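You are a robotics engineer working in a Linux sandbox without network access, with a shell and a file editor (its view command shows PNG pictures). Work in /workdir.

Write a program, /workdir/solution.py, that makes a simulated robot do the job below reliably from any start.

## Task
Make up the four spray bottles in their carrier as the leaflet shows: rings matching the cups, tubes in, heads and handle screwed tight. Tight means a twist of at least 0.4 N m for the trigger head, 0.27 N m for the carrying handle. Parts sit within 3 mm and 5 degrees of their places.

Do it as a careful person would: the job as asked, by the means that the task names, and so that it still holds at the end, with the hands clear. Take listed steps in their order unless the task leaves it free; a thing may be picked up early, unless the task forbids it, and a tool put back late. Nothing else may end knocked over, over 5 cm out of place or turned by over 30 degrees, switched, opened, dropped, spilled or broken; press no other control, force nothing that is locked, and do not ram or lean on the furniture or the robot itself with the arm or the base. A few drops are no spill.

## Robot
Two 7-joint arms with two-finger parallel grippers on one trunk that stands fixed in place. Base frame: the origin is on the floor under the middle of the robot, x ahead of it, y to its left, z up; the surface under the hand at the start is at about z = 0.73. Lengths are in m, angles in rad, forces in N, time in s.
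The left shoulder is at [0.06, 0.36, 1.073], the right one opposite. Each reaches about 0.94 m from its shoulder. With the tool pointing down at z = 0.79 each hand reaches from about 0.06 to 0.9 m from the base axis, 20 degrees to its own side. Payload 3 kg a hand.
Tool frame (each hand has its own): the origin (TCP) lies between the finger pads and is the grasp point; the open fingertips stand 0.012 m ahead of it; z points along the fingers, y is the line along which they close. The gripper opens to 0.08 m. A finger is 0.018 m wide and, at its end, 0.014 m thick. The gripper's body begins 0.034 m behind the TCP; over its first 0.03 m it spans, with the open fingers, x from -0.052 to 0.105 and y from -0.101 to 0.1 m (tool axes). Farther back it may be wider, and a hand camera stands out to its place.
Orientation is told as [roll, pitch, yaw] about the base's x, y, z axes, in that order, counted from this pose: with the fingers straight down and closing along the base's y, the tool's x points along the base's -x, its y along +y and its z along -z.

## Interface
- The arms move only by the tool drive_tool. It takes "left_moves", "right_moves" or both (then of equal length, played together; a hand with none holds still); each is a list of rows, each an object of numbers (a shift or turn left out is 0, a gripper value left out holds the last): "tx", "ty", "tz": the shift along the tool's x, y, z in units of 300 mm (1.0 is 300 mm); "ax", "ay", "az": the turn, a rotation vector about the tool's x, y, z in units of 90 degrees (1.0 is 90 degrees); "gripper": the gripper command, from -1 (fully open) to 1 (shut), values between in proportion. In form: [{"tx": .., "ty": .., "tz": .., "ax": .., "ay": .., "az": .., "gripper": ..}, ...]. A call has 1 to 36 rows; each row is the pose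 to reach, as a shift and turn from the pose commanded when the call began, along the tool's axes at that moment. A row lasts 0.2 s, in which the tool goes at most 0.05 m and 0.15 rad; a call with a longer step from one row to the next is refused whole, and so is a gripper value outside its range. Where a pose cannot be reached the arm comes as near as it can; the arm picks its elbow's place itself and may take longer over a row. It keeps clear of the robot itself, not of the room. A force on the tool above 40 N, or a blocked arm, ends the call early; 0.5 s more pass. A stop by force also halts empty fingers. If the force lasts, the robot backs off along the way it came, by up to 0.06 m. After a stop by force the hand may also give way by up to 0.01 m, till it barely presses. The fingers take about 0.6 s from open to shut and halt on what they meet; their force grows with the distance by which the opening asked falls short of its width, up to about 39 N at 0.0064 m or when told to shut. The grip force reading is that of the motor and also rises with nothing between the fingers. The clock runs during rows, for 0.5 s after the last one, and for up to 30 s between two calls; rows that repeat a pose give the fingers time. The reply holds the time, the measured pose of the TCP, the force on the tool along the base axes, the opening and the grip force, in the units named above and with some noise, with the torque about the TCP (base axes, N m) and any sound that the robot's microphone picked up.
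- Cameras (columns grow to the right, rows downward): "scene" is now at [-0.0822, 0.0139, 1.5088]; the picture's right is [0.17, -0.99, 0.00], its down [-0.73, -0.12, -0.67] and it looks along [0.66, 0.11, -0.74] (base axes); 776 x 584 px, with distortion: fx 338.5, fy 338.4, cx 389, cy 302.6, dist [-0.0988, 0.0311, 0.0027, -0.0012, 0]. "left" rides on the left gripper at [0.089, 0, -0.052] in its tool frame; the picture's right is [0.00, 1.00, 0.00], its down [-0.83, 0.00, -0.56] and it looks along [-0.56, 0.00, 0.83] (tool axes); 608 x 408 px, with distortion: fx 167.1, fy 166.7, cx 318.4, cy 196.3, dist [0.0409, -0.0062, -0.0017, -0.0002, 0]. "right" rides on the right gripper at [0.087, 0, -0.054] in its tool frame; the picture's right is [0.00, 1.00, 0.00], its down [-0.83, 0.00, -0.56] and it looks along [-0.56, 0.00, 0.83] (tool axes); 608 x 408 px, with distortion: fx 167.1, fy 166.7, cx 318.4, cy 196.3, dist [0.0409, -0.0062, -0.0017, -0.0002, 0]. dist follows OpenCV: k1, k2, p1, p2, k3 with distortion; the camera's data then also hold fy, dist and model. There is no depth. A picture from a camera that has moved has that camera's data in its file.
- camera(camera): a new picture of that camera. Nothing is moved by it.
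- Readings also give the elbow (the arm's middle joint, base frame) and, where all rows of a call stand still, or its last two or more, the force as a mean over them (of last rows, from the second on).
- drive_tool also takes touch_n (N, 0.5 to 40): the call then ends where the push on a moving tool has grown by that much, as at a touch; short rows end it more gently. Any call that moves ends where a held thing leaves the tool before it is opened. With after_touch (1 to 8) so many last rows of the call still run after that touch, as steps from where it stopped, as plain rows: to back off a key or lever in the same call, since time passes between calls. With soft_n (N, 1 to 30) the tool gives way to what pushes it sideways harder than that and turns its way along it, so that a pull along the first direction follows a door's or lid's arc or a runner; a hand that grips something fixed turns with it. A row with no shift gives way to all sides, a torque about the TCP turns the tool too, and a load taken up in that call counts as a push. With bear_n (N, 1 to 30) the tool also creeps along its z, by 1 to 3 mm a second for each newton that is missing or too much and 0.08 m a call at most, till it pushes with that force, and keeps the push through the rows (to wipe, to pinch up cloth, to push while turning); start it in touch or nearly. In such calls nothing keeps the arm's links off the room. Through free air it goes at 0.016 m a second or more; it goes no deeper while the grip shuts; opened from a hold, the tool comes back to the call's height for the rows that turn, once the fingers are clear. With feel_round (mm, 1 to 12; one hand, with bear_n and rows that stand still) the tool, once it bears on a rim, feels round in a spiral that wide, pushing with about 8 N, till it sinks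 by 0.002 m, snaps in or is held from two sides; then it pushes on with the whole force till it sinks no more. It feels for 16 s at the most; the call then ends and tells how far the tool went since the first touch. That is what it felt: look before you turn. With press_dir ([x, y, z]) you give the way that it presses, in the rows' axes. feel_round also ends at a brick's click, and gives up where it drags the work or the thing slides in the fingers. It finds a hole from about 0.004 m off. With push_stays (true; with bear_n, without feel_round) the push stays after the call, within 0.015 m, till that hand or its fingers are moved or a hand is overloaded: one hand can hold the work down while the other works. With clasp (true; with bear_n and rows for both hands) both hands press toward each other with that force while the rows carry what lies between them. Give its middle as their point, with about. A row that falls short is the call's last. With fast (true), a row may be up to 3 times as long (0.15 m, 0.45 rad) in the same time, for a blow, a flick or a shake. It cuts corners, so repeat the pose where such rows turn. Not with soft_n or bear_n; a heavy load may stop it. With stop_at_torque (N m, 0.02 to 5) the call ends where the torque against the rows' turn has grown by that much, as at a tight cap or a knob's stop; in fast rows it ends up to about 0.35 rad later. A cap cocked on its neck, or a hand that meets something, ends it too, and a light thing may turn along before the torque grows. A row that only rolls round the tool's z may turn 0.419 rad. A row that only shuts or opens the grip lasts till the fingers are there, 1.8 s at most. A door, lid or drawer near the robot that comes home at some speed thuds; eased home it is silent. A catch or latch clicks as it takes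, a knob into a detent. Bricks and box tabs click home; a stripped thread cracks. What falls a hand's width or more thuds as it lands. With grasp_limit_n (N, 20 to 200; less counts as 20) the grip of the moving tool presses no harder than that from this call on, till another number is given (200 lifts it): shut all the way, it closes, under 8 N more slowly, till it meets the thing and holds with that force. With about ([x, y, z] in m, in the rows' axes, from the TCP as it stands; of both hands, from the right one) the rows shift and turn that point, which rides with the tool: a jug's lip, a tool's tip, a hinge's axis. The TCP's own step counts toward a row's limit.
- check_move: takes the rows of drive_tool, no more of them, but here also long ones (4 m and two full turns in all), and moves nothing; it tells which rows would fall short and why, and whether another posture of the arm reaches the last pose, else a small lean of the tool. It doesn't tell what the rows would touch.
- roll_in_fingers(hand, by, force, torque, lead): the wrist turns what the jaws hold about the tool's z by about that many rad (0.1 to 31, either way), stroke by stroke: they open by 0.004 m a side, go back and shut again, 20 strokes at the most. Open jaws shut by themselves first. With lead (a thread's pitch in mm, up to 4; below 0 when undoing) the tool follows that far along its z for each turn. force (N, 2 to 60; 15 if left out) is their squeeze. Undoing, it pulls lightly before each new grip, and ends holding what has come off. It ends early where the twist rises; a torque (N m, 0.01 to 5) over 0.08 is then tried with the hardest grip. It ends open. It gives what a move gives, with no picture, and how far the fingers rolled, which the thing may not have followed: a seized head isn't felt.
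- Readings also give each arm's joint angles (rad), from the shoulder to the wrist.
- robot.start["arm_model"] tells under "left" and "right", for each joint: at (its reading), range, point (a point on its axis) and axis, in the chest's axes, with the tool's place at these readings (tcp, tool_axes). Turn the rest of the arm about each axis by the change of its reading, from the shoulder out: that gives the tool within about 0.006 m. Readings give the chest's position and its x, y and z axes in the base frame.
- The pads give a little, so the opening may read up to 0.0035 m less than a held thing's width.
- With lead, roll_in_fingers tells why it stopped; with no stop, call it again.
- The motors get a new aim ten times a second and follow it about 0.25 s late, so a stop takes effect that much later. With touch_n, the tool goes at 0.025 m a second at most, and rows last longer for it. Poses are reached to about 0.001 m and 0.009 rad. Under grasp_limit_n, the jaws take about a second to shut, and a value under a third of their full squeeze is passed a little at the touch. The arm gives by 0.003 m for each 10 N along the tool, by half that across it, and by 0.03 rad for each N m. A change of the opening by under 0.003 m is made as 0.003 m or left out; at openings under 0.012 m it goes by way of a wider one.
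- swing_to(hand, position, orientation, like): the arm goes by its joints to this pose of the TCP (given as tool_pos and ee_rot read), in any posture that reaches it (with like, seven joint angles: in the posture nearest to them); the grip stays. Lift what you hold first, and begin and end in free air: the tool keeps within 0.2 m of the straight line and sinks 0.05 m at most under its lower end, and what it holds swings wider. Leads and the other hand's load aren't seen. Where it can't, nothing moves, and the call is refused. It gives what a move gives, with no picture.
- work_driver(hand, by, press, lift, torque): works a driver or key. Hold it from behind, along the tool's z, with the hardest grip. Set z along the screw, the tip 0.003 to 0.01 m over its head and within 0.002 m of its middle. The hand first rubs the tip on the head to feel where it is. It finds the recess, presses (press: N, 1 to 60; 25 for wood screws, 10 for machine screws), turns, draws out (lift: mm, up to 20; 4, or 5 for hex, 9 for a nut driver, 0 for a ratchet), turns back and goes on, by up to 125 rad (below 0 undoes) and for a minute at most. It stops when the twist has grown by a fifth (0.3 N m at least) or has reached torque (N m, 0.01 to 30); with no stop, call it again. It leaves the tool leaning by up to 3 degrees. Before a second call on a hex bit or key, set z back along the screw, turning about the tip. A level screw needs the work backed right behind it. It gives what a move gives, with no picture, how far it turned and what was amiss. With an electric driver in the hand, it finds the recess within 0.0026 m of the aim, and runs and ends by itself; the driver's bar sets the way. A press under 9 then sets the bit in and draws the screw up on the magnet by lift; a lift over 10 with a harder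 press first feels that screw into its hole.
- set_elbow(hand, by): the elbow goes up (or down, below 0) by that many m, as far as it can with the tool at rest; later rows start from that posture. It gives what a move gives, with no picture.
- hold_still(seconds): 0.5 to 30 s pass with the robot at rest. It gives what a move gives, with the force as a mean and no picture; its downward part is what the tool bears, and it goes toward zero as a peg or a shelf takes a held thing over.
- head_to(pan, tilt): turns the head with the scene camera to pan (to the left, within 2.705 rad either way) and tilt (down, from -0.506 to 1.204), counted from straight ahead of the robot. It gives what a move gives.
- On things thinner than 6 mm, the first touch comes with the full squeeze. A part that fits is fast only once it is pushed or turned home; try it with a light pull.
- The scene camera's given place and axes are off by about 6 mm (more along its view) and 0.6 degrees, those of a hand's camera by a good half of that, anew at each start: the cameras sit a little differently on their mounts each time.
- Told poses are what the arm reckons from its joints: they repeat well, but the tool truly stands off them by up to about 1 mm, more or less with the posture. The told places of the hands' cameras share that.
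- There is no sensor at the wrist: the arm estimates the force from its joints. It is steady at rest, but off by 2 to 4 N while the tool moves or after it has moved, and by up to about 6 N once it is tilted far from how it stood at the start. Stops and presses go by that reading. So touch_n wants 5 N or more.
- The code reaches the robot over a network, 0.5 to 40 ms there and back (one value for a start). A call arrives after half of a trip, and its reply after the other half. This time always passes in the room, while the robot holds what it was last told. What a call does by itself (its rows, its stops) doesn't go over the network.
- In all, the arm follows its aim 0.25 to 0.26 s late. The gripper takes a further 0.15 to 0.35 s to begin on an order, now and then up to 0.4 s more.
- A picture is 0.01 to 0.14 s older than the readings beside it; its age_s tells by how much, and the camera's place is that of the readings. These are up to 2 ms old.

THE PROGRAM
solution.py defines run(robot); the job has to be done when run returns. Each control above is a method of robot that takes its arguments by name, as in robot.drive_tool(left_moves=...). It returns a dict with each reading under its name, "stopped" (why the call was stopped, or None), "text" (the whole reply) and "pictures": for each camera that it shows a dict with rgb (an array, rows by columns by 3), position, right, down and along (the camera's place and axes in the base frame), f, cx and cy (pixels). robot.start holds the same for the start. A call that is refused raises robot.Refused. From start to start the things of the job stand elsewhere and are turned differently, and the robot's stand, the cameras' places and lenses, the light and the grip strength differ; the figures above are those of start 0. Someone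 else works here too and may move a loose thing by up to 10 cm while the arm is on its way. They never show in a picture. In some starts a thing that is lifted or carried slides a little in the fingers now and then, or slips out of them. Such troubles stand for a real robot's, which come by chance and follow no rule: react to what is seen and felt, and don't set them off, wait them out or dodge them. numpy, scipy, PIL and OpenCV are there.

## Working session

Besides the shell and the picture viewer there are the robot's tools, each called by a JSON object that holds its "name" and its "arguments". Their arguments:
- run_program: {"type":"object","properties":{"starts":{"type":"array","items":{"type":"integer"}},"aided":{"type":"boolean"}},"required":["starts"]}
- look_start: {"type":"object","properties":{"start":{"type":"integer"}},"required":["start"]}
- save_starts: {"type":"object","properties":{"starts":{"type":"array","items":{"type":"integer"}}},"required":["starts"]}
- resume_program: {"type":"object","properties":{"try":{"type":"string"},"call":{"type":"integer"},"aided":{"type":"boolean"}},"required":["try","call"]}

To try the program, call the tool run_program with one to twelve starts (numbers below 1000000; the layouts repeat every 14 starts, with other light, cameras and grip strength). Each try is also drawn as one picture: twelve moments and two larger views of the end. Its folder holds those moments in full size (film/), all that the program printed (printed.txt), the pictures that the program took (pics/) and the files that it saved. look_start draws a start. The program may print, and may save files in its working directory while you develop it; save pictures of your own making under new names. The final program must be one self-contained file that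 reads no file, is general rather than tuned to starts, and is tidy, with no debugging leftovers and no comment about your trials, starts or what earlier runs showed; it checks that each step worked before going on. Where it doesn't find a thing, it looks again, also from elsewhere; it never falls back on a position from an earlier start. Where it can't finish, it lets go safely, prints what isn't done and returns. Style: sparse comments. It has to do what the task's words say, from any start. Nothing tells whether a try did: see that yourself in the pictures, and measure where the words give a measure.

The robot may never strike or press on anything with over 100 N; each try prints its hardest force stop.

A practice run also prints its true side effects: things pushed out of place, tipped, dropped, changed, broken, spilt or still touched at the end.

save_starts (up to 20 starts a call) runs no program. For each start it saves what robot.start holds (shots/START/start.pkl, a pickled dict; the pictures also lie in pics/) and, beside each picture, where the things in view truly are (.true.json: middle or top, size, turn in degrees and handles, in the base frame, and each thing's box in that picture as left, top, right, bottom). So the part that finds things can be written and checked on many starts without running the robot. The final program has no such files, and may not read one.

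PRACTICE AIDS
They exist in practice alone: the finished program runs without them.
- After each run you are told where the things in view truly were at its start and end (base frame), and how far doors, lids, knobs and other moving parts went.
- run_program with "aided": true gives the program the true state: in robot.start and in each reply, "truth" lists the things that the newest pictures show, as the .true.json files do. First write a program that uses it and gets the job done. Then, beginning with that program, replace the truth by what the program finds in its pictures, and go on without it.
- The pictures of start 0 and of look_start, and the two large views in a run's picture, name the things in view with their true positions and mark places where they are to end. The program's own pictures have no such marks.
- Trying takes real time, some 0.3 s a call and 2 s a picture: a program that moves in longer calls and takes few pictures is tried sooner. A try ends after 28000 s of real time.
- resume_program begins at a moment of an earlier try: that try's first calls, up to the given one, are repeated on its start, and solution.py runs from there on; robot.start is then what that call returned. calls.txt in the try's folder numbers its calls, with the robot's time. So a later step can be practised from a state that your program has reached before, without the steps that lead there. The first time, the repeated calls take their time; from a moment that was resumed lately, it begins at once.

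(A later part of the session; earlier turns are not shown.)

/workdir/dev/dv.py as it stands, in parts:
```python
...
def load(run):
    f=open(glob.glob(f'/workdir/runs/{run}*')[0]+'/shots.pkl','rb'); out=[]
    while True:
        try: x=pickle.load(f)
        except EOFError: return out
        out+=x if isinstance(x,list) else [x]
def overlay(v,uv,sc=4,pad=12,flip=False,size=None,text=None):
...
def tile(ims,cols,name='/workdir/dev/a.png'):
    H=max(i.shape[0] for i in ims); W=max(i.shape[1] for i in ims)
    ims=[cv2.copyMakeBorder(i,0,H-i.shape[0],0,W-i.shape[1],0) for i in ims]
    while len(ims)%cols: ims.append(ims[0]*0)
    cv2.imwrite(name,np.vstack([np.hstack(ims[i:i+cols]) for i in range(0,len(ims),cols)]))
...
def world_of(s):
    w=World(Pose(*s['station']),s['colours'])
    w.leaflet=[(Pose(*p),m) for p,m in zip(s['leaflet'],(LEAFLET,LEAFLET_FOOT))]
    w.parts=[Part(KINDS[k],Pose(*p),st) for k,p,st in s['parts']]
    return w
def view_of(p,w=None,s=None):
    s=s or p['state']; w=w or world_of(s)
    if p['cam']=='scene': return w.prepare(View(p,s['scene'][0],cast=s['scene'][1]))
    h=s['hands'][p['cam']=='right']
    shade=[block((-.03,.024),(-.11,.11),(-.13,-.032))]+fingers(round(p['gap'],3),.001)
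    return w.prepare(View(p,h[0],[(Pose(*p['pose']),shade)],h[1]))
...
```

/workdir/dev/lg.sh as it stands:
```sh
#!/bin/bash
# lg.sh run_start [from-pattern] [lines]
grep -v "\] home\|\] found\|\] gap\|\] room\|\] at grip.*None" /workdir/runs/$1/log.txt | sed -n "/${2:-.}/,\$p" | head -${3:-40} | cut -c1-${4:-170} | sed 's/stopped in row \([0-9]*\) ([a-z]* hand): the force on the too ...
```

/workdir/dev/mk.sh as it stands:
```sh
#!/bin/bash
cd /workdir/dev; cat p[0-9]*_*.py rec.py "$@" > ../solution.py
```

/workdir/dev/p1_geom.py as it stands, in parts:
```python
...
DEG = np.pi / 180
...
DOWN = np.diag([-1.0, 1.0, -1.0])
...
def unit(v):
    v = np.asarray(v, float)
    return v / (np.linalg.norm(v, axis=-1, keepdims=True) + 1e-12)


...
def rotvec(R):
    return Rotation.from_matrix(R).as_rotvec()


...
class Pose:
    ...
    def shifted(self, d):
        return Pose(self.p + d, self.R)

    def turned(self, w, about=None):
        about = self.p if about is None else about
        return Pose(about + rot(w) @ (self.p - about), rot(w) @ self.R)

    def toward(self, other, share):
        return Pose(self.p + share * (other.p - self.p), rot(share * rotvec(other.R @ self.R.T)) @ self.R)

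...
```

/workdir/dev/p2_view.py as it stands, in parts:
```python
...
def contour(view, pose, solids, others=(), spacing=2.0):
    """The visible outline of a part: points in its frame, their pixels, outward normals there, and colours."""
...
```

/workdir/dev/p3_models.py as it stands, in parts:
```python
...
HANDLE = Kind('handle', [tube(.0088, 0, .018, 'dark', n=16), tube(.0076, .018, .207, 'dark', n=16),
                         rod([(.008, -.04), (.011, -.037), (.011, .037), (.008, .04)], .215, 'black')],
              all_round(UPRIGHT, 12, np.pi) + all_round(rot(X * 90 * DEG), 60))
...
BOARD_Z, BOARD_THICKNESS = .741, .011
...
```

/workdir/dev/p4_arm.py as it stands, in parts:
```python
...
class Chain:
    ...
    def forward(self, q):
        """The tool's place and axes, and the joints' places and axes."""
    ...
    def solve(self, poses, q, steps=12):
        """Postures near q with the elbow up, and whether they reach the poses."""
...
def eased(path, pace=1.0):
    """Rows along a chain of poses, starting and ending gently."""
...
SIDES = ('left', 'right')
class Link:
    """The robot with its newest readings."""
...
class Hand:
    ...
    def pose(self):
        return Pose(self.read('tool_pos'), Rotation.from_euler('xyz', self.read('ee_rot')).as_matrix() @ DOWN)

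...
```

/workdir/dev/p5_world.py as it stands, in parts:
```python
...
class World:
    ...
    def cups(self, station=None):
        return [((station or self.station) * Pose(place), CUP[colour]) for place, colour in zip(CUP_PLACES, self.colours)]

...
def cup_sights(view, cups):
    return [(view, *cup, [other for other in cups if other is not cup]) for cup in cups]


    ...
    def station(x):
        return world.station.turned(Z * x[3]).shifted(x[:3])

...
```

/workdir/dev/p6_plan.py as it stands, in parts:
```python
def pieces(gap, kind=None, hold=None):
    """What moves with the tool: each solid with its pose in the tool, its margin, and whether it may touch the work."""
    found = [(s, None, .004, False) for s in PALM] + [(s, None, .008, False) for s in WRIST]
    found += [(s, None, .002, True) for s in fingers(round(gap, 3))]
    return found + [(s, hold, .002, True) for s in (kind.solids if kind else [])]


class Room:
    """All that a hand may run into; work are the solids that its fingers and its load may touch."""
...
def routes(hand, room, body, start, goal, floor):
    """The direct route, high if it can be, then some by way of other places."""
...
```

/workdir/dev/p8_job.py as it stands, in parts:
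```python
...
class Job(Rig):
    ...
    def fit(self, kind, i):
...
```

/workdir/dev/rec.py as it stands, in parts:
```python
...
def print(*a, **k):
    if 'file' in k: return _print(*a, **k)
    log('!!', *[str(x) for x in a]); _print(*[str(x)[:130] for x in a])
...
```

```bash
cd /workdir/dev; ./lg.sh 023_start3 "." 120 210 | grep -v "stands dip"
```

```text
[13 p4 t23] calibrated left [ 0.004 0.0037 -0.0055 0.0025 -0.011 -0.0008] [ 0.7408 -0.0448 0.7411] 0.7835
[22 p7 t42] calibrated right [ 0.0038 -0.0019 -0.0146 0.0016 -0.0029 -0.0019] [ 0.7406 -0.0446 0.7419] 0.8788
[47 p14 t71] stands handle home [-0.0027 -0.0007 0.0005] 0.6631
[59 p17 t94] elbow [-0.241 -1.025 0.133 2.492 0.112 1.665 -0.164] [-0.005 -1.007 0.003 2.492 0. 1.655 -0.003]
[71 p21 t104] stands handle home [-0.0015 -0.0009 -0.0001] 0.6416
[94 p28 t142] stands handle home [-0.0021 -0.0015 -0. ] 0.6625
[94 p28 t142] === step 0 fit handle 0 cpu 63 wall 221
[94 p28 t142] pick handle left [0.7909 0.3393 0.854 ] -12 0.021 0.2666 1.0
[97 p29 t170] confirm handle [0.7913 0.341 0.8541] [0.0004 0.0017 0.0001] [ 0.4681 -0.3172 -0.1149] 0.8451
[104 p30 t182] hold handle [ 0.0051 -0.0032 -0.0008] [1.2459 1.4982 0.2672] 0.4754
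[104 p30 t182] marks [0.0009 0.0006 0.0001] 0.6773
[109 p30 t189] insert -0.0048 [-0.0004 -0.0005 -0.0048] [-0.2 -0.9 -1.4] None
[112 p31 t192] confirm handle [ 0.7409 -0.0429 0.889 ] [0.0002 0.0002 0. ] [ 0.013 -0.0124 0.0116] 0.0
[112 p31 t192] !! fit: handle: the handle is not where it should be
[135 p37 t214] elbow [-0.194 -1.014 0.11 2.485 0.093 1.669 -0.124] [-0.005 -1.007 0.002 2.491 0.002 1.662 0. ]
[136 p38 t214] stands bottle fitted [-0.0006 0.0001 -0. ] 0.0529
[136 p38 t214] stands bottle fitted [-0.0014 -0.0006 -0.0002] 0.0486
[136 p38 t214] stands bottle fitted [0.0011 0.0003 0.0002] 0.0
[136 p38 t214] stands bottle fitted [-0.0002 -0.0006 -0.0001] 0.0495
[136 p38 t214] stands handle home [ 0.001 -0.0015 -0.0001] 0.0101
[136 p38 t214] === step 1 fit handle 0 cpu 85 wall 339
[136 p38 t214] pick handle right [ 0.6914 -0.1264 0.7991] -70 0.0155 1.7884 1.0
[139 p39 t238] confirm handle [ 0.6902 -0.1273 0.8006] [-0.0012 -0.0008 0.0015] [ 1.2043 -1.3726 0.0377] 0.9087
[147 p40 t254] hold handle [0.0003 0. 0.001 ] [-0.0719 -0.7383 0.0018] 0.9591
[147 p40 t254] marks [-0.0011 0.0006 0.0001] 1.0
[152 p40 t261] insert 0.0099 [-0. 0.0005 0.0099] [-4.1 -3.6 2.8] touch 7
[157 p41 t265] hold handle [ 0.0005 0.0005 -0. ] [-0.0192 -0.0392 0.0297] 0.9649
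[157 p41 t265] marks [-0.0014 0.0007 0.0001] 0.9474
[161 p41 t270] insert 0.0093 [-0.0002 0.0003 0.0093] [-5.3 -1.3 1.6] touch 7
[165 p41 t275] insert 0.0094 [0.0003 0.0003 0.0094] [-6.2 -3. 1.8] touch 7
[170 p41 t280] insert 0.0092 [ 0.0001 -0.0005 0.0092] [-4.8 -1. 3.3] touch 7
[175 p41 t286] insert 0.0094 [ 0.0001 -0.0001 0.0094] [-4.6 -3.5 3.1] touch 7
[179 p41 t290] insert 0.0093 [0.0003 0.0003 0.0093] [-5.4 -3. 1.9] touch 7
[182 p41 t294] insert 0.0094 [0.0001 0. 0.0094] [-5.2 -2.3 0.4] touch 7
[187 p41 t299] insert 0.0093 [0.0003 0.0003 0.0093] [-6.7 -2.7 2.2] touch 7
[192 p42 t303] hold handle [ 0.0012 -0.0006 -0.001 ] [ 0.1683 0.1808 -0.0196] 0.9649
[192 p42 t303] marks [-0.001 0.0005 0.0001] 1.0
[197 p42 t310] insert 0.0086 [-0.0005 0.0003 0.0086] [-5.6 -3.6 3.3] touch 7
[202 p42 t315] insert 0.0085 [0.0004 0.0001 0.0085] [-4.2 -1.9 2.3] touch 8
[207 p42 t321] insert 0.0085 [-0.0002 -0.0001 0.0085] [-6.1 -1.8 2. ] touch 7
[212 p42 t326] insert 0.0086 [0.0004 0.0001 0.0086] [-5.5 -2.8 1.5] touch 7
[215 p42 t330] insert 0.0084 [-0. -0. 0.0084] [-5. -2.6 0.4] touch 8
[219 p42 t335] insert 0.0084 [0.0009 0.0005 0.0084] [-5.5 -1. 3.4] touch 7
[223 p42 t341] insert -0.0004 [-0.0004 0. -0.0004] [-5.6 -2.9 3.5] touch 13
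[226 p43 t344] confirm handle [ 0.7404 -0.0456 0.8895] [-0.0009 0.0023 0.0005] [ 0.0925 -0.0713 -0.0741] 0.8103
[226 p43 t344] === step 2 screw_handle handle 0 cpu 88 wall 531
[226 p43 t344] turn grip right 0 -280.0 30.0
[229 p44 t351] confirm handle [ 0.74 -0.0447 0.8894] [-0.0007 -0. -0.0001] [ 0.0755 0.0103 -0.0352] 0.6383
[248 p44 t393] noise [0.13 0.13 0.13 0.12 0.12 0.13 0.12 0.11] [0.14 0.13 0.12 0.12 0.12 0.12 0.11 0.12]
[257 p44 t421] handle 280.0 [ 0.7409 -0.0449 0.99 ] [ 0.7406 -0.0436 0.9889] [ 0.1016 -0.0719 79.9849] [-3.5 2.3 5.7] 0.1333 -0.1267 None
[259 p44 t424] turn grip right 0 -180.0 130.0
[262 p45 t433] confirm handle [ 0.7401 -0.0437 0.8882] [-0.0006 0.001 0.0002] [ 0.0808 0.0542 -0.1153] 0.646
[273 p45 t461] handle 460.0 [ 0.7403 -0.0442 0.9893] [ 0.7407 -0.045 0.9882] [ 0.0609 0.3656 -179.7942] [-1.5 1. 5.2] 0.1367 -0.0733 None
[275 p45 t464] turn grip right 0 -180.0 130.0
[278 p46 t474] confirm handle [ 0.7405 -0.0438 0.8875] [-0.0002 0.0009 0.0003] [0.0853 0.003 0.0942] 0.6099
[289 p46 t501] handle 640.0 [ 0.7405 -0.0444 0.9885] [ 0.7405 -0.0448 0.9876] [ -0.0234 0.2687 -179.794 ] [-1.6 1.5 5.9] 0.18 -0.24 None
[291 p46 t504] turn grip right 0 -180.0 130.0
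[294 p47 t513] confirm handle [ 0.7402 -0.0436 0.8868] [-0.0005 0.0011 0.0002] [ 0.0646 0.0351 -0.1142] 0.646
[306 p47 t542] handle 820.0 [ 0.7404 -0.0447 0.9884] [ 0.7406 -0.0444 0.9872] [ 0.6182 0.1437 -179.5084] [-0.4 0.7 6. ] 0.0967 0.0433 None
[308 p47 t546] turn grip right 0 -180.0 130.0
[311 p48 t555] confirm handle [ 0.7405 -0.0439 0.8864] [-0.0002 0.0008 0.0001] [ 0.0466 -0.0002 0.2056] 0.6
[322 p48 t583] handle 1000.0 [ 0.741 -0.0449 0.9871] [ 0.7405 -0.0446 0.9862] [ -0.1955 0.1621 -179.5649] [-2.2 1.2 4.5] 0.1967 -0.1667 None
[324 p48 t586] turn grip right 0 -180.0 130.0
[327 p49 t596] confirm handle [ 0.7404 -0.0438 0.8854] [-0.0003 0.0009 0.0002] [ 0.0532 -0.0189 0.217 ] 0.642
[339 p49 t625] handle 1180.0 [ 0.7403 -0.0447 0.987 ] [ 0.7409 -0.0443 0.9859] [ 0.0184 -0.1786 -179.5076] [-3.9 -0.1 5.6] 0.0267 -0.0333 None
[341 p49 t628] turn grip right 0 -180.0 130.0
[344 p50 t638] confirm handle [ 0.7405 -0.0443 0.885 ] [-0.0002 0.0004 0.0001] [0.0327 0.0524 0.1257] 0.6028
[355 p50 t664] handle 1360.0 [ 0.7407 -0.0444 0.9855] [ 0.7406 -0.0448 0.9846] [ 0.0484 0.3677 -179.9085] [-1.5 2.1 5.3] 0.0867 0.0533 None
[357 p50 t667] turn grip right 0 -180.0 130.0
[360 p51 t676] confirm handle [ 0.7402 -0.0435 0.884 ] [-0.0005 0.0012 0.0004] [ 0.1715 0.0279 -0.1516] 0.642
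[370 p51 t694] handle 1540.0 [ 0.7403 -0.0445 0.9853] [ 0.7408 -0.0444 0.9852] [ 0. 0. -18.4492] [-0.7 0.7 -1. ] 0.2333 -0.1667 stopped in row 8 (right hand): the torque grew by the amount asked; 
[375 p51 t701] more 2 -2.2919 -0.1408 0.0208 [-0.8 0.2 0.4] None
[380 p51 t708] more 4 -4.0108 -0.1858 0.0208 [-0.4 0.9 0.9] None
[385 p51 t715] more 6 -6.0732 -0.2133 0.0208 [-0.9 1.5 0. ] None
[390 p51 t722] more 8 -7.8494 -0.1433 0.0208 [-0.7 1.5 -0.3] None
[395 p51 t728] more 10 -9.9694 -0.2158 0.0208 [-0.9 1.3 -0.6] None
[400 p51 t735] more 12 -12.0893 -0.2533 0.0208 [-0.6 1.4 -0.1] None
[405 p51 t742] more 14 -14.1521 -0.1458 0.0208 [-0.8 1.1 0.7] None
[410 p51 t749] more 16 -15.9855 -0.2358 0.0208 [-1.4 1.3 0.3] None
[415 p51 t756] more 18 -17.9908 -0.2108 0.0208 [-1.3 0.9 -0.7] None
[420 p51 t763] more 20 -19.8816 -0.1783 0.0208 [-0.6 0.5 -1.1] None
[425 p51 t770] more 22 -22.2881 -0.2033 0.0208 [-0.3 0.9 -0.4] None
[430 p51 t777] open -0.2183 -22.2881
[432 p51 t779] turn grip right 0 -140.0 170.0
[435 p52 t782] confirm handle [ 0.7414 -0.0447 0.8842] [0.0007 0. 0.0001] [-0.2165 -0.3343 -0.0004] 0.6626
[445 p52 t800] handle 1680.0 [ 0.7402 -0.045 0.9854] [ 0.7402 -0.0449 0.9852] [ -0.0845 -0.0788 -25.325 ] [-1.4 0.4 0.8] 0.0867 0.0433 stopped in row 10 (right hand): the torque grew by the amount asked; 
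[450 p52 t806] more 2 -1.0884 0.3833 0.0208 [-2.9 1.9 0.6] None
[455 p52 t813] more 4 -2.9794 0.4208 0.0208 [-2.3 0.4 1. ] None
[460 p52 t820] more 6 -4.7555 0.4058 0.0208 [-1.2 -0.5 0.7] None
[465 p52 t827] more 8 -6.7609 0.3633 0.0208 [-2.4 -0.3 0.4] None
[470 p52 t834] more 10 -8.9954 0.3933 0.0208 [-1.4 -0.5 0.2] None
[475 p52 t841] more 12 -10.7716 0.5083 0.0208 [-1.3 0.1 -0.4] None
[480 p52 t848] more 14 -12.6624 0.5283 0.0208 [-1.6 0.6 -0.5] None
[485 p52 t855] more 16 -14.5531 0.4058 0.0208 [-1.8 0.3 -0.8] None
[490 p52 t862] more 18 -16.6731 0.3933 0.0208 [-2.6 0.8 -0.6] None
[495 p52 t868] more 20 -18.1055 0.7833 0.0211 [-2.4 0.5 -0.7] None
[500 p52 t875] more 22 -19.767 0.9608 0.0218 [-1.8 0. -0.5] None
[505 p52 t883] open 0.0433 -21.4859
[508 p53 t885] confirm handle [ 0.7409 -0.044 0.8844] [0.0002 0.0007 0.0001] [0.298 0.0029 4.9099] 0.7614
[510 p53 t888] !! screw handle: handle: the right hand was stopped: stopped in row 12 (right hand): the force on the tool passed its limit at 40 N (
[512 p53 t890] !! the hands are not clear: the right hand was stopped: stopped in row 2 (right hand): the arm was blocked; the commanded pose is now the measured one
[512 p53 t890] !! done
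[512 p53 t890] end cpu 108 wall 1429
```

View /workdir/runs/023_start3/film.png

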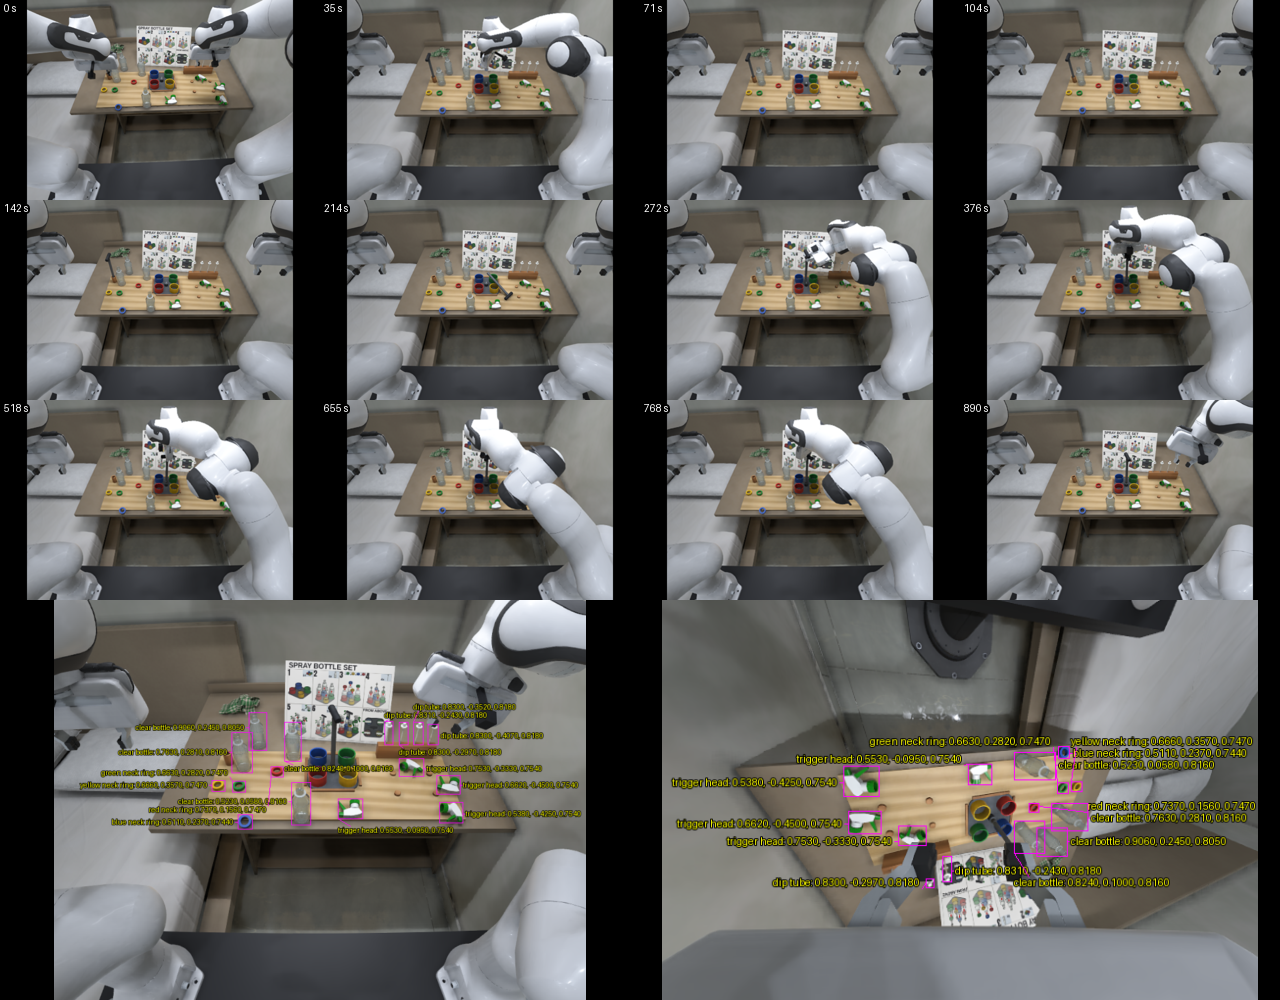

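```bash
cd /workdir/dev; tail -5 ../runs/023_start3/calls.txt | cut -c1-400; cat > y20.py <<'E'
from dv import *
sh=load('023_start3'); ims=[]
for i in (28,29,39,41):
    p=sh[i]; s=p['state']; w=world_of(s); v=view_of(p,w); c=p['cam']=='right'
    if s['hands'][c][2]: poses=[Pose(*p['pose'])*Pose(*sh[j]['state']['hands'][c][3]) for j in (i,i+1)]
    else: poses=[next(q for q in w.parts if q.kind is HANDLE).pose]
    ims.append(overlay(v,[contour(v,pose,HANDLE.solids)[1] for pose in poses],size=560,pad=30))
tile(ims,4)
print(sh[-1]['reading']['right_joint angles'],sh[-1]['reading']['right_tool_pos'],sh[-1]['reading']['right_ee_rot'])
E
python y20.py
```

```text
508 885.0 s camera
509 885.3 s check_move
510 888.5 s drive_tool
511 888.6 s check_move
512 890.2 s drive_tool
[0.96, 0.923, -0.934, 1.107, 0.707, 1.417, -0.009] [0.7403, -0.0451, 1.0206] [0.0, 0.0, 0.155]
```

View /workdir/dev/a.png

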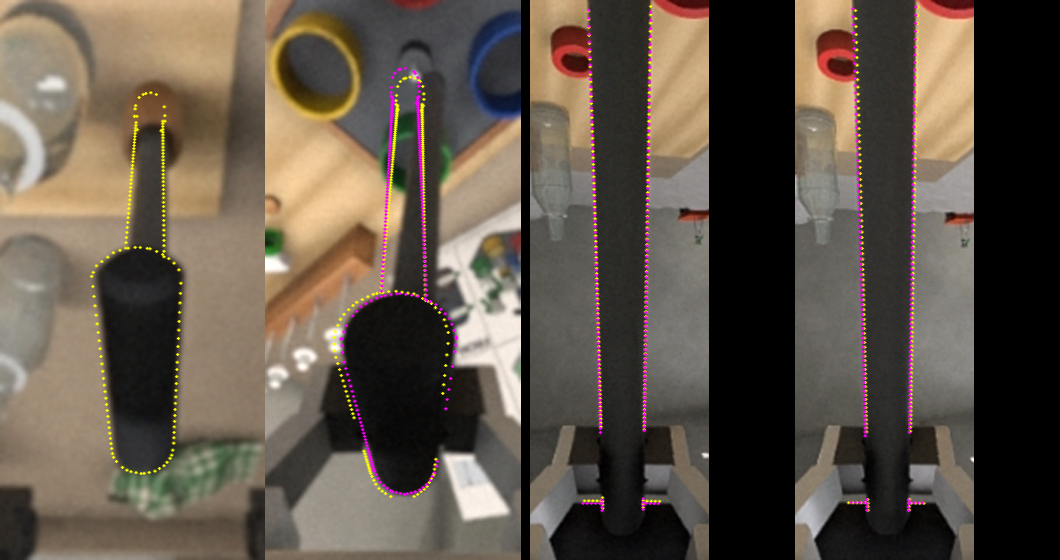

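```bash
cd /workdir/dev; cat > y21.py <<'E'
from dv import *
import sys
for run in sys.argv[1:]:
  sh=load(run)
  for i,p in enumerate(sh):
    if i>13 and p['cam']!='scene' and p['tag']: print(i,p['cam'],p['tag'],np.round(p['reading'][p['cam']+'_joint angles'],2),np.round(p['reading'][p['cam']+'_elbow'],2),np.round(p['pose'][0],2))
m=pickle.load(open('../shots/0/start.pkl','rb'))['arm_model']['right']; print(np.array(m['range']).T)
E
python y21.py 023_start3 023_start8 | cut -c1-150
cat > x3.py <<'E'
def run(robot):
    s=robot.start
    _print({k:v for k,v in s.items() if k.startswith('right') or k=='text'})
E
./mk.sh x3.py
```

```text
28 left fit handle 0 [-0.08  0.47  0.12  1.62 -0.07  0.85  0.06] [0.28 0.37 1.32] [0.78 0.34 1.01]
29 left fit handle 0 [ 0.28  0.72  0.37  1.18 -0.21  1.08 -0.17] [0.31 0.26 1.26] [ 0.73 -0.04  1.04]
30 left fit handle 0 [ 0.28  0.67  0.36  1.26 -0.22  1.01 -0.16] [0.3  0.26 1.27] [ 0.73 -0.04  1.04]
31 left fit handle 0 [0.1  0.06 0.24 2.08 0.05 1.18 0.33] [0.16 0.33 1.38] [0.55 0.18 1.03]
32 left fit handle 0 [ 0.07  0.66  0.15  1.19 -0.05  1.47  0.2 ] [0.32 0.33 1.27] [0.75 0.23 1.03]
33 left fit handle 0 [-0.18  0.44  0.05  1.52 -0.05  1.35 -0.12] [0.27 0.39 1.32] [0.7  0.46 1.03]
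34 right fit handle 0 [-0.02  0.21  0.56  1.92 -0.02  1.21  0.55] [ 0.19 -0.32  1.37] [ 0.55 -0.07  1.03]
35 right fit handle 0 [-0.28 -0.05  0.3   2.19  0.02  1.17  0.02] [ 0.13 -0.35  1.39] [ 0.55 -0.34  1.03]
36 right fit handle 0 [-0.22  0.5   0.34  1.46 -0.14  1.38  0.14] [ 0.28 -0.38  1.31] [ 0.72 -0.32  1.03]
38 right fit handle 0 [ 0.38  0.5  -0.14  2.18  2.07  0.55  0.63] [ 0.27 -0.29  1.31] [ 0.62 -0.2   0.81]
39 right fit handle 0 [ 0.29  0.87 -0.25  1.23  1.38  1.6  -2.12] [ 0.35 -0.3   1.22] [ 0.75 -0.08  0.99]
40 right fit handle 0 [ 0.3   0.86 -0.26  1.23  1.37  1.6  -2.1 ] [ 0.34 -0.29  1.22] [ 0.75 -0.07  0.99]
41 right fit handle 0 [ 0.26  0.85 -0.19  1.23  1.33  1.56 -2.1 ] [ 0.34 -0.3   1.22] [ 0.75 -0.07  0.99]
42 right fit handle 0 [ 0.18  0.88 -0.13  1.2   1.26  1.57 -2.12] [ 0.35 -0.32  1.21] [ 0.76 -0.1   0.98]
43 right screw_handle handle 0 [ 0.61  0.74 -0.29  1.06  0.2   1.37 -3.05] [ 0.3  -0.22  1.25] [ 0.74 -0.04  1.05]
44 right screw_handle handle 0 [ 0.79  0.81 -0.63  1.04  0.44  1.42 -1.4 ] [ 0.29 -0.2   1.24] [ 0.74 -0.04  1.05]
45 right screw_handle handle 0 [ 0.79  0.8  -0.62  1.05  0.44  1.41 -1.4 ] [ 0.29 -0.2   1.24] [ 0.74 -0.04  1.05]
46 right screw_handle handle 0 [ 0.82  0.8  -0.66  1.07  0.47  1.4  -1.42] [ 0.28 -0.2   1.25] [ 0.74 -0.04  1.05]
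47 right screw_handle handle 0 [ 0.84  0.83 -0.73  1.06  0.52  1.42 -1.44] [ 0.28 -0.19  1.24] [ 0.74 -0.05  1.05]
48 right screw_handle handle 0 [ 0.85  0.84 -0.74  1.04  0.53  1.43 -1.45] [ 0.28 -0.19  1.24] [ 0.74 -0.04  1.05]
49 right screw_handle handle 0 [ 0.89  0.85 -0.8   1.07  0.57  1.43 -1.48] [ 0.28 -0.18  1.24] [ 0.74 -0.04  1.05]
50 right screw_handle handle 0 [ 0.87  0.85 -0.77  1.05  0.56  1.44 -1.47] [ 0.28 -0.19  1.24] [ 0.74 -0.04  1.04]
51 right screw_handle handle 0 [ 0.91  0.88 -0.87  1.05  0.64  1.45 -0.79] [ 0.28 -0.18  1.23] [ 0.74 -0.05  1.04]
52 right screw_handle handle 0 [ 0.96  0.92 -0.93  1.11  0.71  1.42 -0.01] [ 0.28 -0.17  1.22] [ 0.74 -0.05  1.02]
14 left fit handle 0 [-0.02 -0.13 -0.04  2.37 -0.01  0.9  -0.06] [0.1  0.36 1.4 ] [0.54 0.39 1.02]
15 left fit handle 0 [ 0.38  0.06  0.31  2.07 -0.02  1.02 -0.6 ] [0.14 0.3  1.38] [0.49 0.   1.04]
16 left fit handle 0 [ 0.38  0.05  0.31  2.06 -0.02  1.03 -0.61] [0.14 0.3  1.38] [0.49 0.01 1.05]
17 right screw_handle handle 0 [ 0.42  0.07  0.29  2.04 -0.02  1.03 -1.1 ] [ 0.14 -0.3   1.38] [0.49 0.01 1.05]
18 right screw_handle handle 0 [ 0.48  0.07  0.22  2.04 -0.02  1.03 -1.12] [ 0.14 -0.3   1.38] [0.49 0.   1.05]
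19 right screw_handle handle 0 [ 0.53  0.07  0.18  2.04 -0.02  1.03 -1.12] [ 0.14 -0.3   1.38] [0.49 0.   1.05]
20 right screw_handle handle 0 [ 0.56  0.08  0.15  2.04 -0.02  1.03 -1.13] [ 0.14 -0.29  1.38] [0.49 0.   1.05]
21 right screw_handle handle 0 [ 0.56  0.07  0.14  2.04 -0.02  1.03 -1.31] [ 0.14 -0.29  1.38] [0.49 0.01 1.05]
22 left screw_handle handle 0 [-0.2   0.09  0.91  2.06 -0.08  1.03  1.84] [0.15 0.31 1.38] [0.49 0.   1.05]
23 right screw_handle handle 0 [ 0.58  0.08  0.13  2.04 -0.01  1.03 -1.43] [ 0.14 -0.29  1.38] [0.49 0.   1.05]
24 right screw_handle handle 0 [ 0.61  0.07  0.1   2.05 -0.01  1.02 -1.25] [ 0.14 -0.29  1.38] [0.49 0.01 1.05]
25 right screw_handle handle 0 [ 0.61  0.08  0.1   2.05 -0.01  1.02 -1.32] [ 0.14 -0.29  1.38] [0.49 0.01 1.04]
26 right screw_handle handle 0 [ 0.61  0.1   0.09  2.09 -0.02  0.95 -1.03] [ 0.15 -0.29  1.38] [0.49 0.   1.02]
[[-2.8623 -1.7279 -2.8623  0.1047 -2.8623 -0.576  -3.6477]
 [ 2.8623  1.7279  2.8623  3.0369  2.8623  3.1241  2.0769]]
```

```bash
cd /workdir/dev; cat > y22.py <<'E'
from dv import *
sh=load('023_start3'); p=sh[-1]; w=world_of(p['state'])
class R: start=pickle.load(open('../shots/3/start.pkl','rb'))
link=Link(R); h=Hand(link,'right'); link.reading=p['reading']
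room=Room(w); body=pieces(h.gap)
q=h.chain.solve([h.rest],h.rest_joints)[0][0]
path,rooms=next(filter(None,routes(h,room,body,(h.pose,h.joints),(h.rest,q),BOARD_Z+.19)))
ways = unit(np.diff([pose.p for pose in path], axis=0))
bends = np.r_[1, np.sum(ways[1:] * ways[:-1], 1), 1] < .7
pace = np.clip(np.array(rooms) / .03, .3, 1) * np.where(bends, .6, 1)
rows=eased(path,np.minimum(pace[1:],pace[:-1]))
q=h.joints
for i,t in enumerate(rows):
    for _ in range(10):
        tp,tR,pts,ax=h.chain.forward(q[None]); e=np.r_[t.p-tp[0],rotvec(t.R@tR[0].T)]
        J=np.c_[np.cross(ax[0],tp[0]-pts[0]),ax[0]].T; q=q+.5*np.linalg.pinv(J)@e
    print(i+1,t.p,rotvec(t.R@DOWN.T)/DEG//1,q.round(2),pts[0,3].round(2),pts[0,5].round(2))
print(w.station.p)
E
python y22.py; ls ../runs/023_start3/film/
```

```text
1 [ 0.7403 -0.0451  1.0318] [0. 0. 8.] [ 0.95  0.92 -0.94  1.08  0.7   1.44 -0.  ] [ 0.28 -0.17  1.23] [ 0.65 -0.06  1.24]
2 [ 0.7284 -0.0536  1.0392] [1. 0. 7.] [ 0.99  0.86 -0.95  1.17  0.71  1.43 -0.  ] [ 0.27 -0.17  1.24] [ 0.64 -0.07  1.25]
3 [ 0.6967 -0.0763  1.0405] [5. 3. 3.] [ 1.08  0.74 -0.99  1.4   0.72  1.39 -0.01] [ 0.24 -0.18  1.28] [ 0.62 -0.1   1.25]
4 [ 0.6626 -0.1007  1.0558] [10.  5.  0.] [ 1.17  0.6  -1.05  1.59  0.72  1.37 -0.01] [ 0.21 -0.19  1.31] [ 0.59 -0.14  1.27]
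5 [ 0.6284 -0.1252  1.0713] [14.  7. -2.] [ 1.27  0.45 -1.12  1.75  0.68  1.35 -0.01] [ 0.18 -0.22  1.34] [ 0.57 -0.17  1.28]
6 [ 0.5942 -0.1496  1.0868] [17.  8. -3.] [ 1.41  0.26 -1.23  1.89  0.6   1.31  0.02] [ 0.15 -0.27  1.37] [ 0.54 -0.21  1.3 ]
7 [ 0.5599 -0.1741  1.1023] [19.  9. -3.] [ 1.59 -0.13 -1.31  2.04  0.27  1.2   0.22] [ 0.14 -0.38  1.39] [ 0.5  -0.26  1.3 ]
8 [ 0.5257 -0.1985  1.1178] [21.  9. -2.] [ 1.42 -0.39 -1.1   2.15  0.05  1.19  0.35] [ 0.12 -0.46  1.38] [ 0.47 -0.3   1.31]
9 [ 0.4915 -0.223   1.1333] [21.  8. -1.] [ 1.27 -0.55 -0.96  2.25 -0.05  1.23  0.41] [ 0.09 -0.5   1.37] [ 0.44 -0.33  1.32]
10 [ 0.4573 -0.2475  1.1487] [20.  7.  1.] [ 1.16 -0.69 -0.85  2.32 -0.13  1.29  0.44] [ 0.05 -0.53  1.35] [ 0.41 -0.36  1.34]
11 [ 0.4231 -0.2719  1.1642] [17.  5.  2.] [ 1.05 -0.81 -0.75  2.38 -0.19  1.37  0.47] [ 0.02 -0.55  1.33] [ 0.37 -0.38  1.36]
12 [ 0.3889 -0.2964  1.1797] [14.  4.  2.] [ 0.97 -0.92 -0.65  2.42 -0.25  1.47  0.49] [-0.02 -0.56  1.32] [ 0.33 -0.39  1.37]
13 [ 0.3547 -0.3209  1.1952] [9. 2. 2.] [ 0.89 -1.02 -0.55  2.45 -0.3   1.58  0.51] [-0.05 -0.57  1.3 ] [ 0.29 -0.4   1.39]
14 [ 0.3205 -0.3453  1.2107] [3. 0. 1.] [ 0.82 -1.11 -0.45  2.46 -0.34  1.71  0.53] [-0.08 -0.57  1.28] [ 0.25 -0.41  1.42]
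15 [ 0.3051 -0.3563  1.2177] [0. 0. 0.] [ 0.8  -1.14 -0.41  2.47 -0.36  1.76  0.54] [-0.09 -0.57  1.27] [ 0.23 -0.41  1.42]
16 [ 0.3  -0.36  1.22] [-1.  0. -1.] [ 0.79 -1.15 -0.39  2.47 -0.37  1.78  0.54] [-0.1  -0.56  1.27] [ 0.22 -0.41  1.43]
[ 0.7407 -0.0447  0.741 ]
00_0s.png
01_35s.png
02_71s.png
03_104s.png
04_142s.png
05_214s.png
06_272s.png
07_376s.png
08_518s.png
09_655s.png
10_768s.png
11_890s.png
```

```bash
cd /workdir/dev; cat > y23.py <<'E'
from dv import *
def track(ch,path,q,w=1.):
    for t in path:
        for _ in range(2):
            tp,tR,pts,ax=ch.forward(q[None]); e=np.r_[t.p-tp[0],rotvec(t.R@tR[0].T)]
            J=np.c_[np.cross(ax[0],tp[0]-pts[0]),ax[0]].T; q=q+w*(np.linalg.pinv(J*w)@e)
    return q
class R: start=pickle.load(open('../shots/3/start.pkl','rb'))
link=Link(R); H={s:Hand(link,s) for s in SIDES}
for run,pairs in (('023_start3',((43,44),(51,52),(50,51),(28,29),(31,32),(32,33),(34,35),(35,36))),('023_start8',((14,15),(7,8),(8,9),(10,11),(11,12)))):
  sh=load(run)
  for a,b in pairs:
    a,b=sh[a],sh[b]; c=a['cam']; qa,qb=(np.array(x['reading'][c+'_joint angles']) for x in (a,b)); A,B=Pose(*a['pose']),Pose(*b['pose'])
    print(qa.round(2),'->',qb.round(2),' pred',track(H[c].chain,[A.toward(B,s) for s in np.linspace(0,1,40)],qa).round(2))
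E
python y23.py
```

```text
[ 0.61  0.74 -0.29  1.06  0.2   1.37 -3.05] -> [ 0.79  0.81 -0.63  1.04  0.44  1.42 -1.4 ]  pred [ 0.75  0.79 -0.55  1.05  0.38  1.41 -1.37]
[ 0.91  0.88 -0.87  1.05  0.64  1.45 -0.79] -> [ 0.96  0.92 -0.93  1.11  0.71  1.42 -0.01]  pred [ 0.97  0.94 -0.97  1.1   0.74  1.43 -0.02]
[ 0.87  0.85 -0.77  1.05  0.56  1.44 -1.47] -> [ 0.91  0.88 -0.87  1.05  0.64  1.45 -0.79]  pred [ 0.91  0.88 -0.87  1.06  0.64  1.45 -0.79]
[-0.08  0.47  0.12  1.62 -0.07  0.85  0.06] -> [ 0.28  0.72  0.37  1.18 -0.21  1.08 -0.17]  pred [ 0.29  0.72  0.35  1.18 -0.2   1.07 -0.17]
[0.1  0.06 0.24 2.08 0.05 1.18 0.33] -> [ 0.07  0.66  0.15  1.19 -0.05  1.47  0.2 ]  pred [ 0.06  0.66  0.16  1.18 -0.06  1.47  0.21]
[ 0.07  0.66  0.15  1.19 -0.05  1.47  0.2 ] -> [-0.18  0.44  0.05  1.52 -0.05  1.35 -0.12]  pred [-0.18  0.44  0.06  1.52 -0.05  1.35 -0.12]
[-0.02  0.21  0.56  1.92 -0.02  1.21  0.55] -> [-0.28 -0.05  0.3   2.19  0.02  1.17  0.02]  pred [-0.3  -0.05  0.33  2.19  0.02  1.16  0.02]
[-0.28 -0.05  0.3   2.19  0.02  1.17  0.02] -> [-0.22  0.5   0.34  1.46 -0.14  1.38  0.14]  pred [-0.19  0.5   0.3   1.46 -0.13  1.38  0.12]
[-0.02 -0.13 -0.04  2.37 -0.01  0.9  -0.06] -> [ 0.38  0.06  0.31  2.07 -0.02  1.02 -0.6 ]  pred [ 0.38  0.06  0.31  2.06 -0.02  1.02 -0.6 ]
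[ 0.03 -0.83  0.41  2.81  0.36  1.31  0.16] -> [-0.19 -0.18  0.34  2.33  0.1   1.16  0.09]  pred [-0.23 -0.18  0.37  2.33  0.1   1.16  0.09]
[-0.19 -0.18  0.34  2.33  0.1   1.16  0.09] -> [-0.38 -0.27  0.05  2.44 -0.05  1.14 -0.31]  pred [-0.4  -0.27  0.07  2.44 -0.05  1.14 -0.31]
[ 0.16 -0.4   0.7   2.47  0.42  1.15  0.6 ] -> [ 0.03 -0.88  0.2   2.87  0.18  1.32  0.08]  pred [ 0.02 -0.88  0.21  2.87  0.19  1.33  0.07]
[ 0.03 -0.88  0.2   2.87  0.18  1.32  0.08] -> [-0.05 -0.26  0.24  2.42  0.09  1.15  0.13]  pred [-0.07 -0.26  0.25  2.42  0.1   1.15  0.13]
```

```bash
cd /workdir/dev; cat > y24.py <<'E'
from dv import *
ims=[]
for run,idx in (('023_start3',(44,51,52)),('023_start8',(18,25,26))):
  sh=load(run)
  for i in idx:
    p=sh[i]; w=world_of(p['state']); v=view_of(p,w)
    st=lambda x: w.station.turned(Z*x[3]).shifted(x[:3])
    x,a,_=fit(np.zeros(4),[.003,.003,.002,.1],lambda x: cup_sights(v,w.cups(st(x))))
    print(run,i,x[:3],x[3]/DEG,a)
    ims.append(overlay(v,[contour(v,*c)[1] for c in w.cups()],size=400,pad=40))
tile(ims,3)
E
python y24.py
```

```text
023_start3 44 [-0.0001  0.0002  0.0004] -0.3058683188813294 0.6752873563218391
023_start3 51 [-0.     -0.0002 -0.    ] -0.19006192206391426 0.5909090909090909
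023_start3 52 [-0.     -0.     -0.0002] -0.5439062572495178 0.7184986595174263
023_start8 18 [ 0.0006  0.0002 -0.0004] -0.2922495794004519 0.6401098901098901
023_start8 25 [ 0.0009 -0.     -0.0006] -0.8992429696265283 0.6567567567567567
023_start8 26 [ 0.      0.0003 -0.    ] -0.8679383473943265 0.7284263959390863
```

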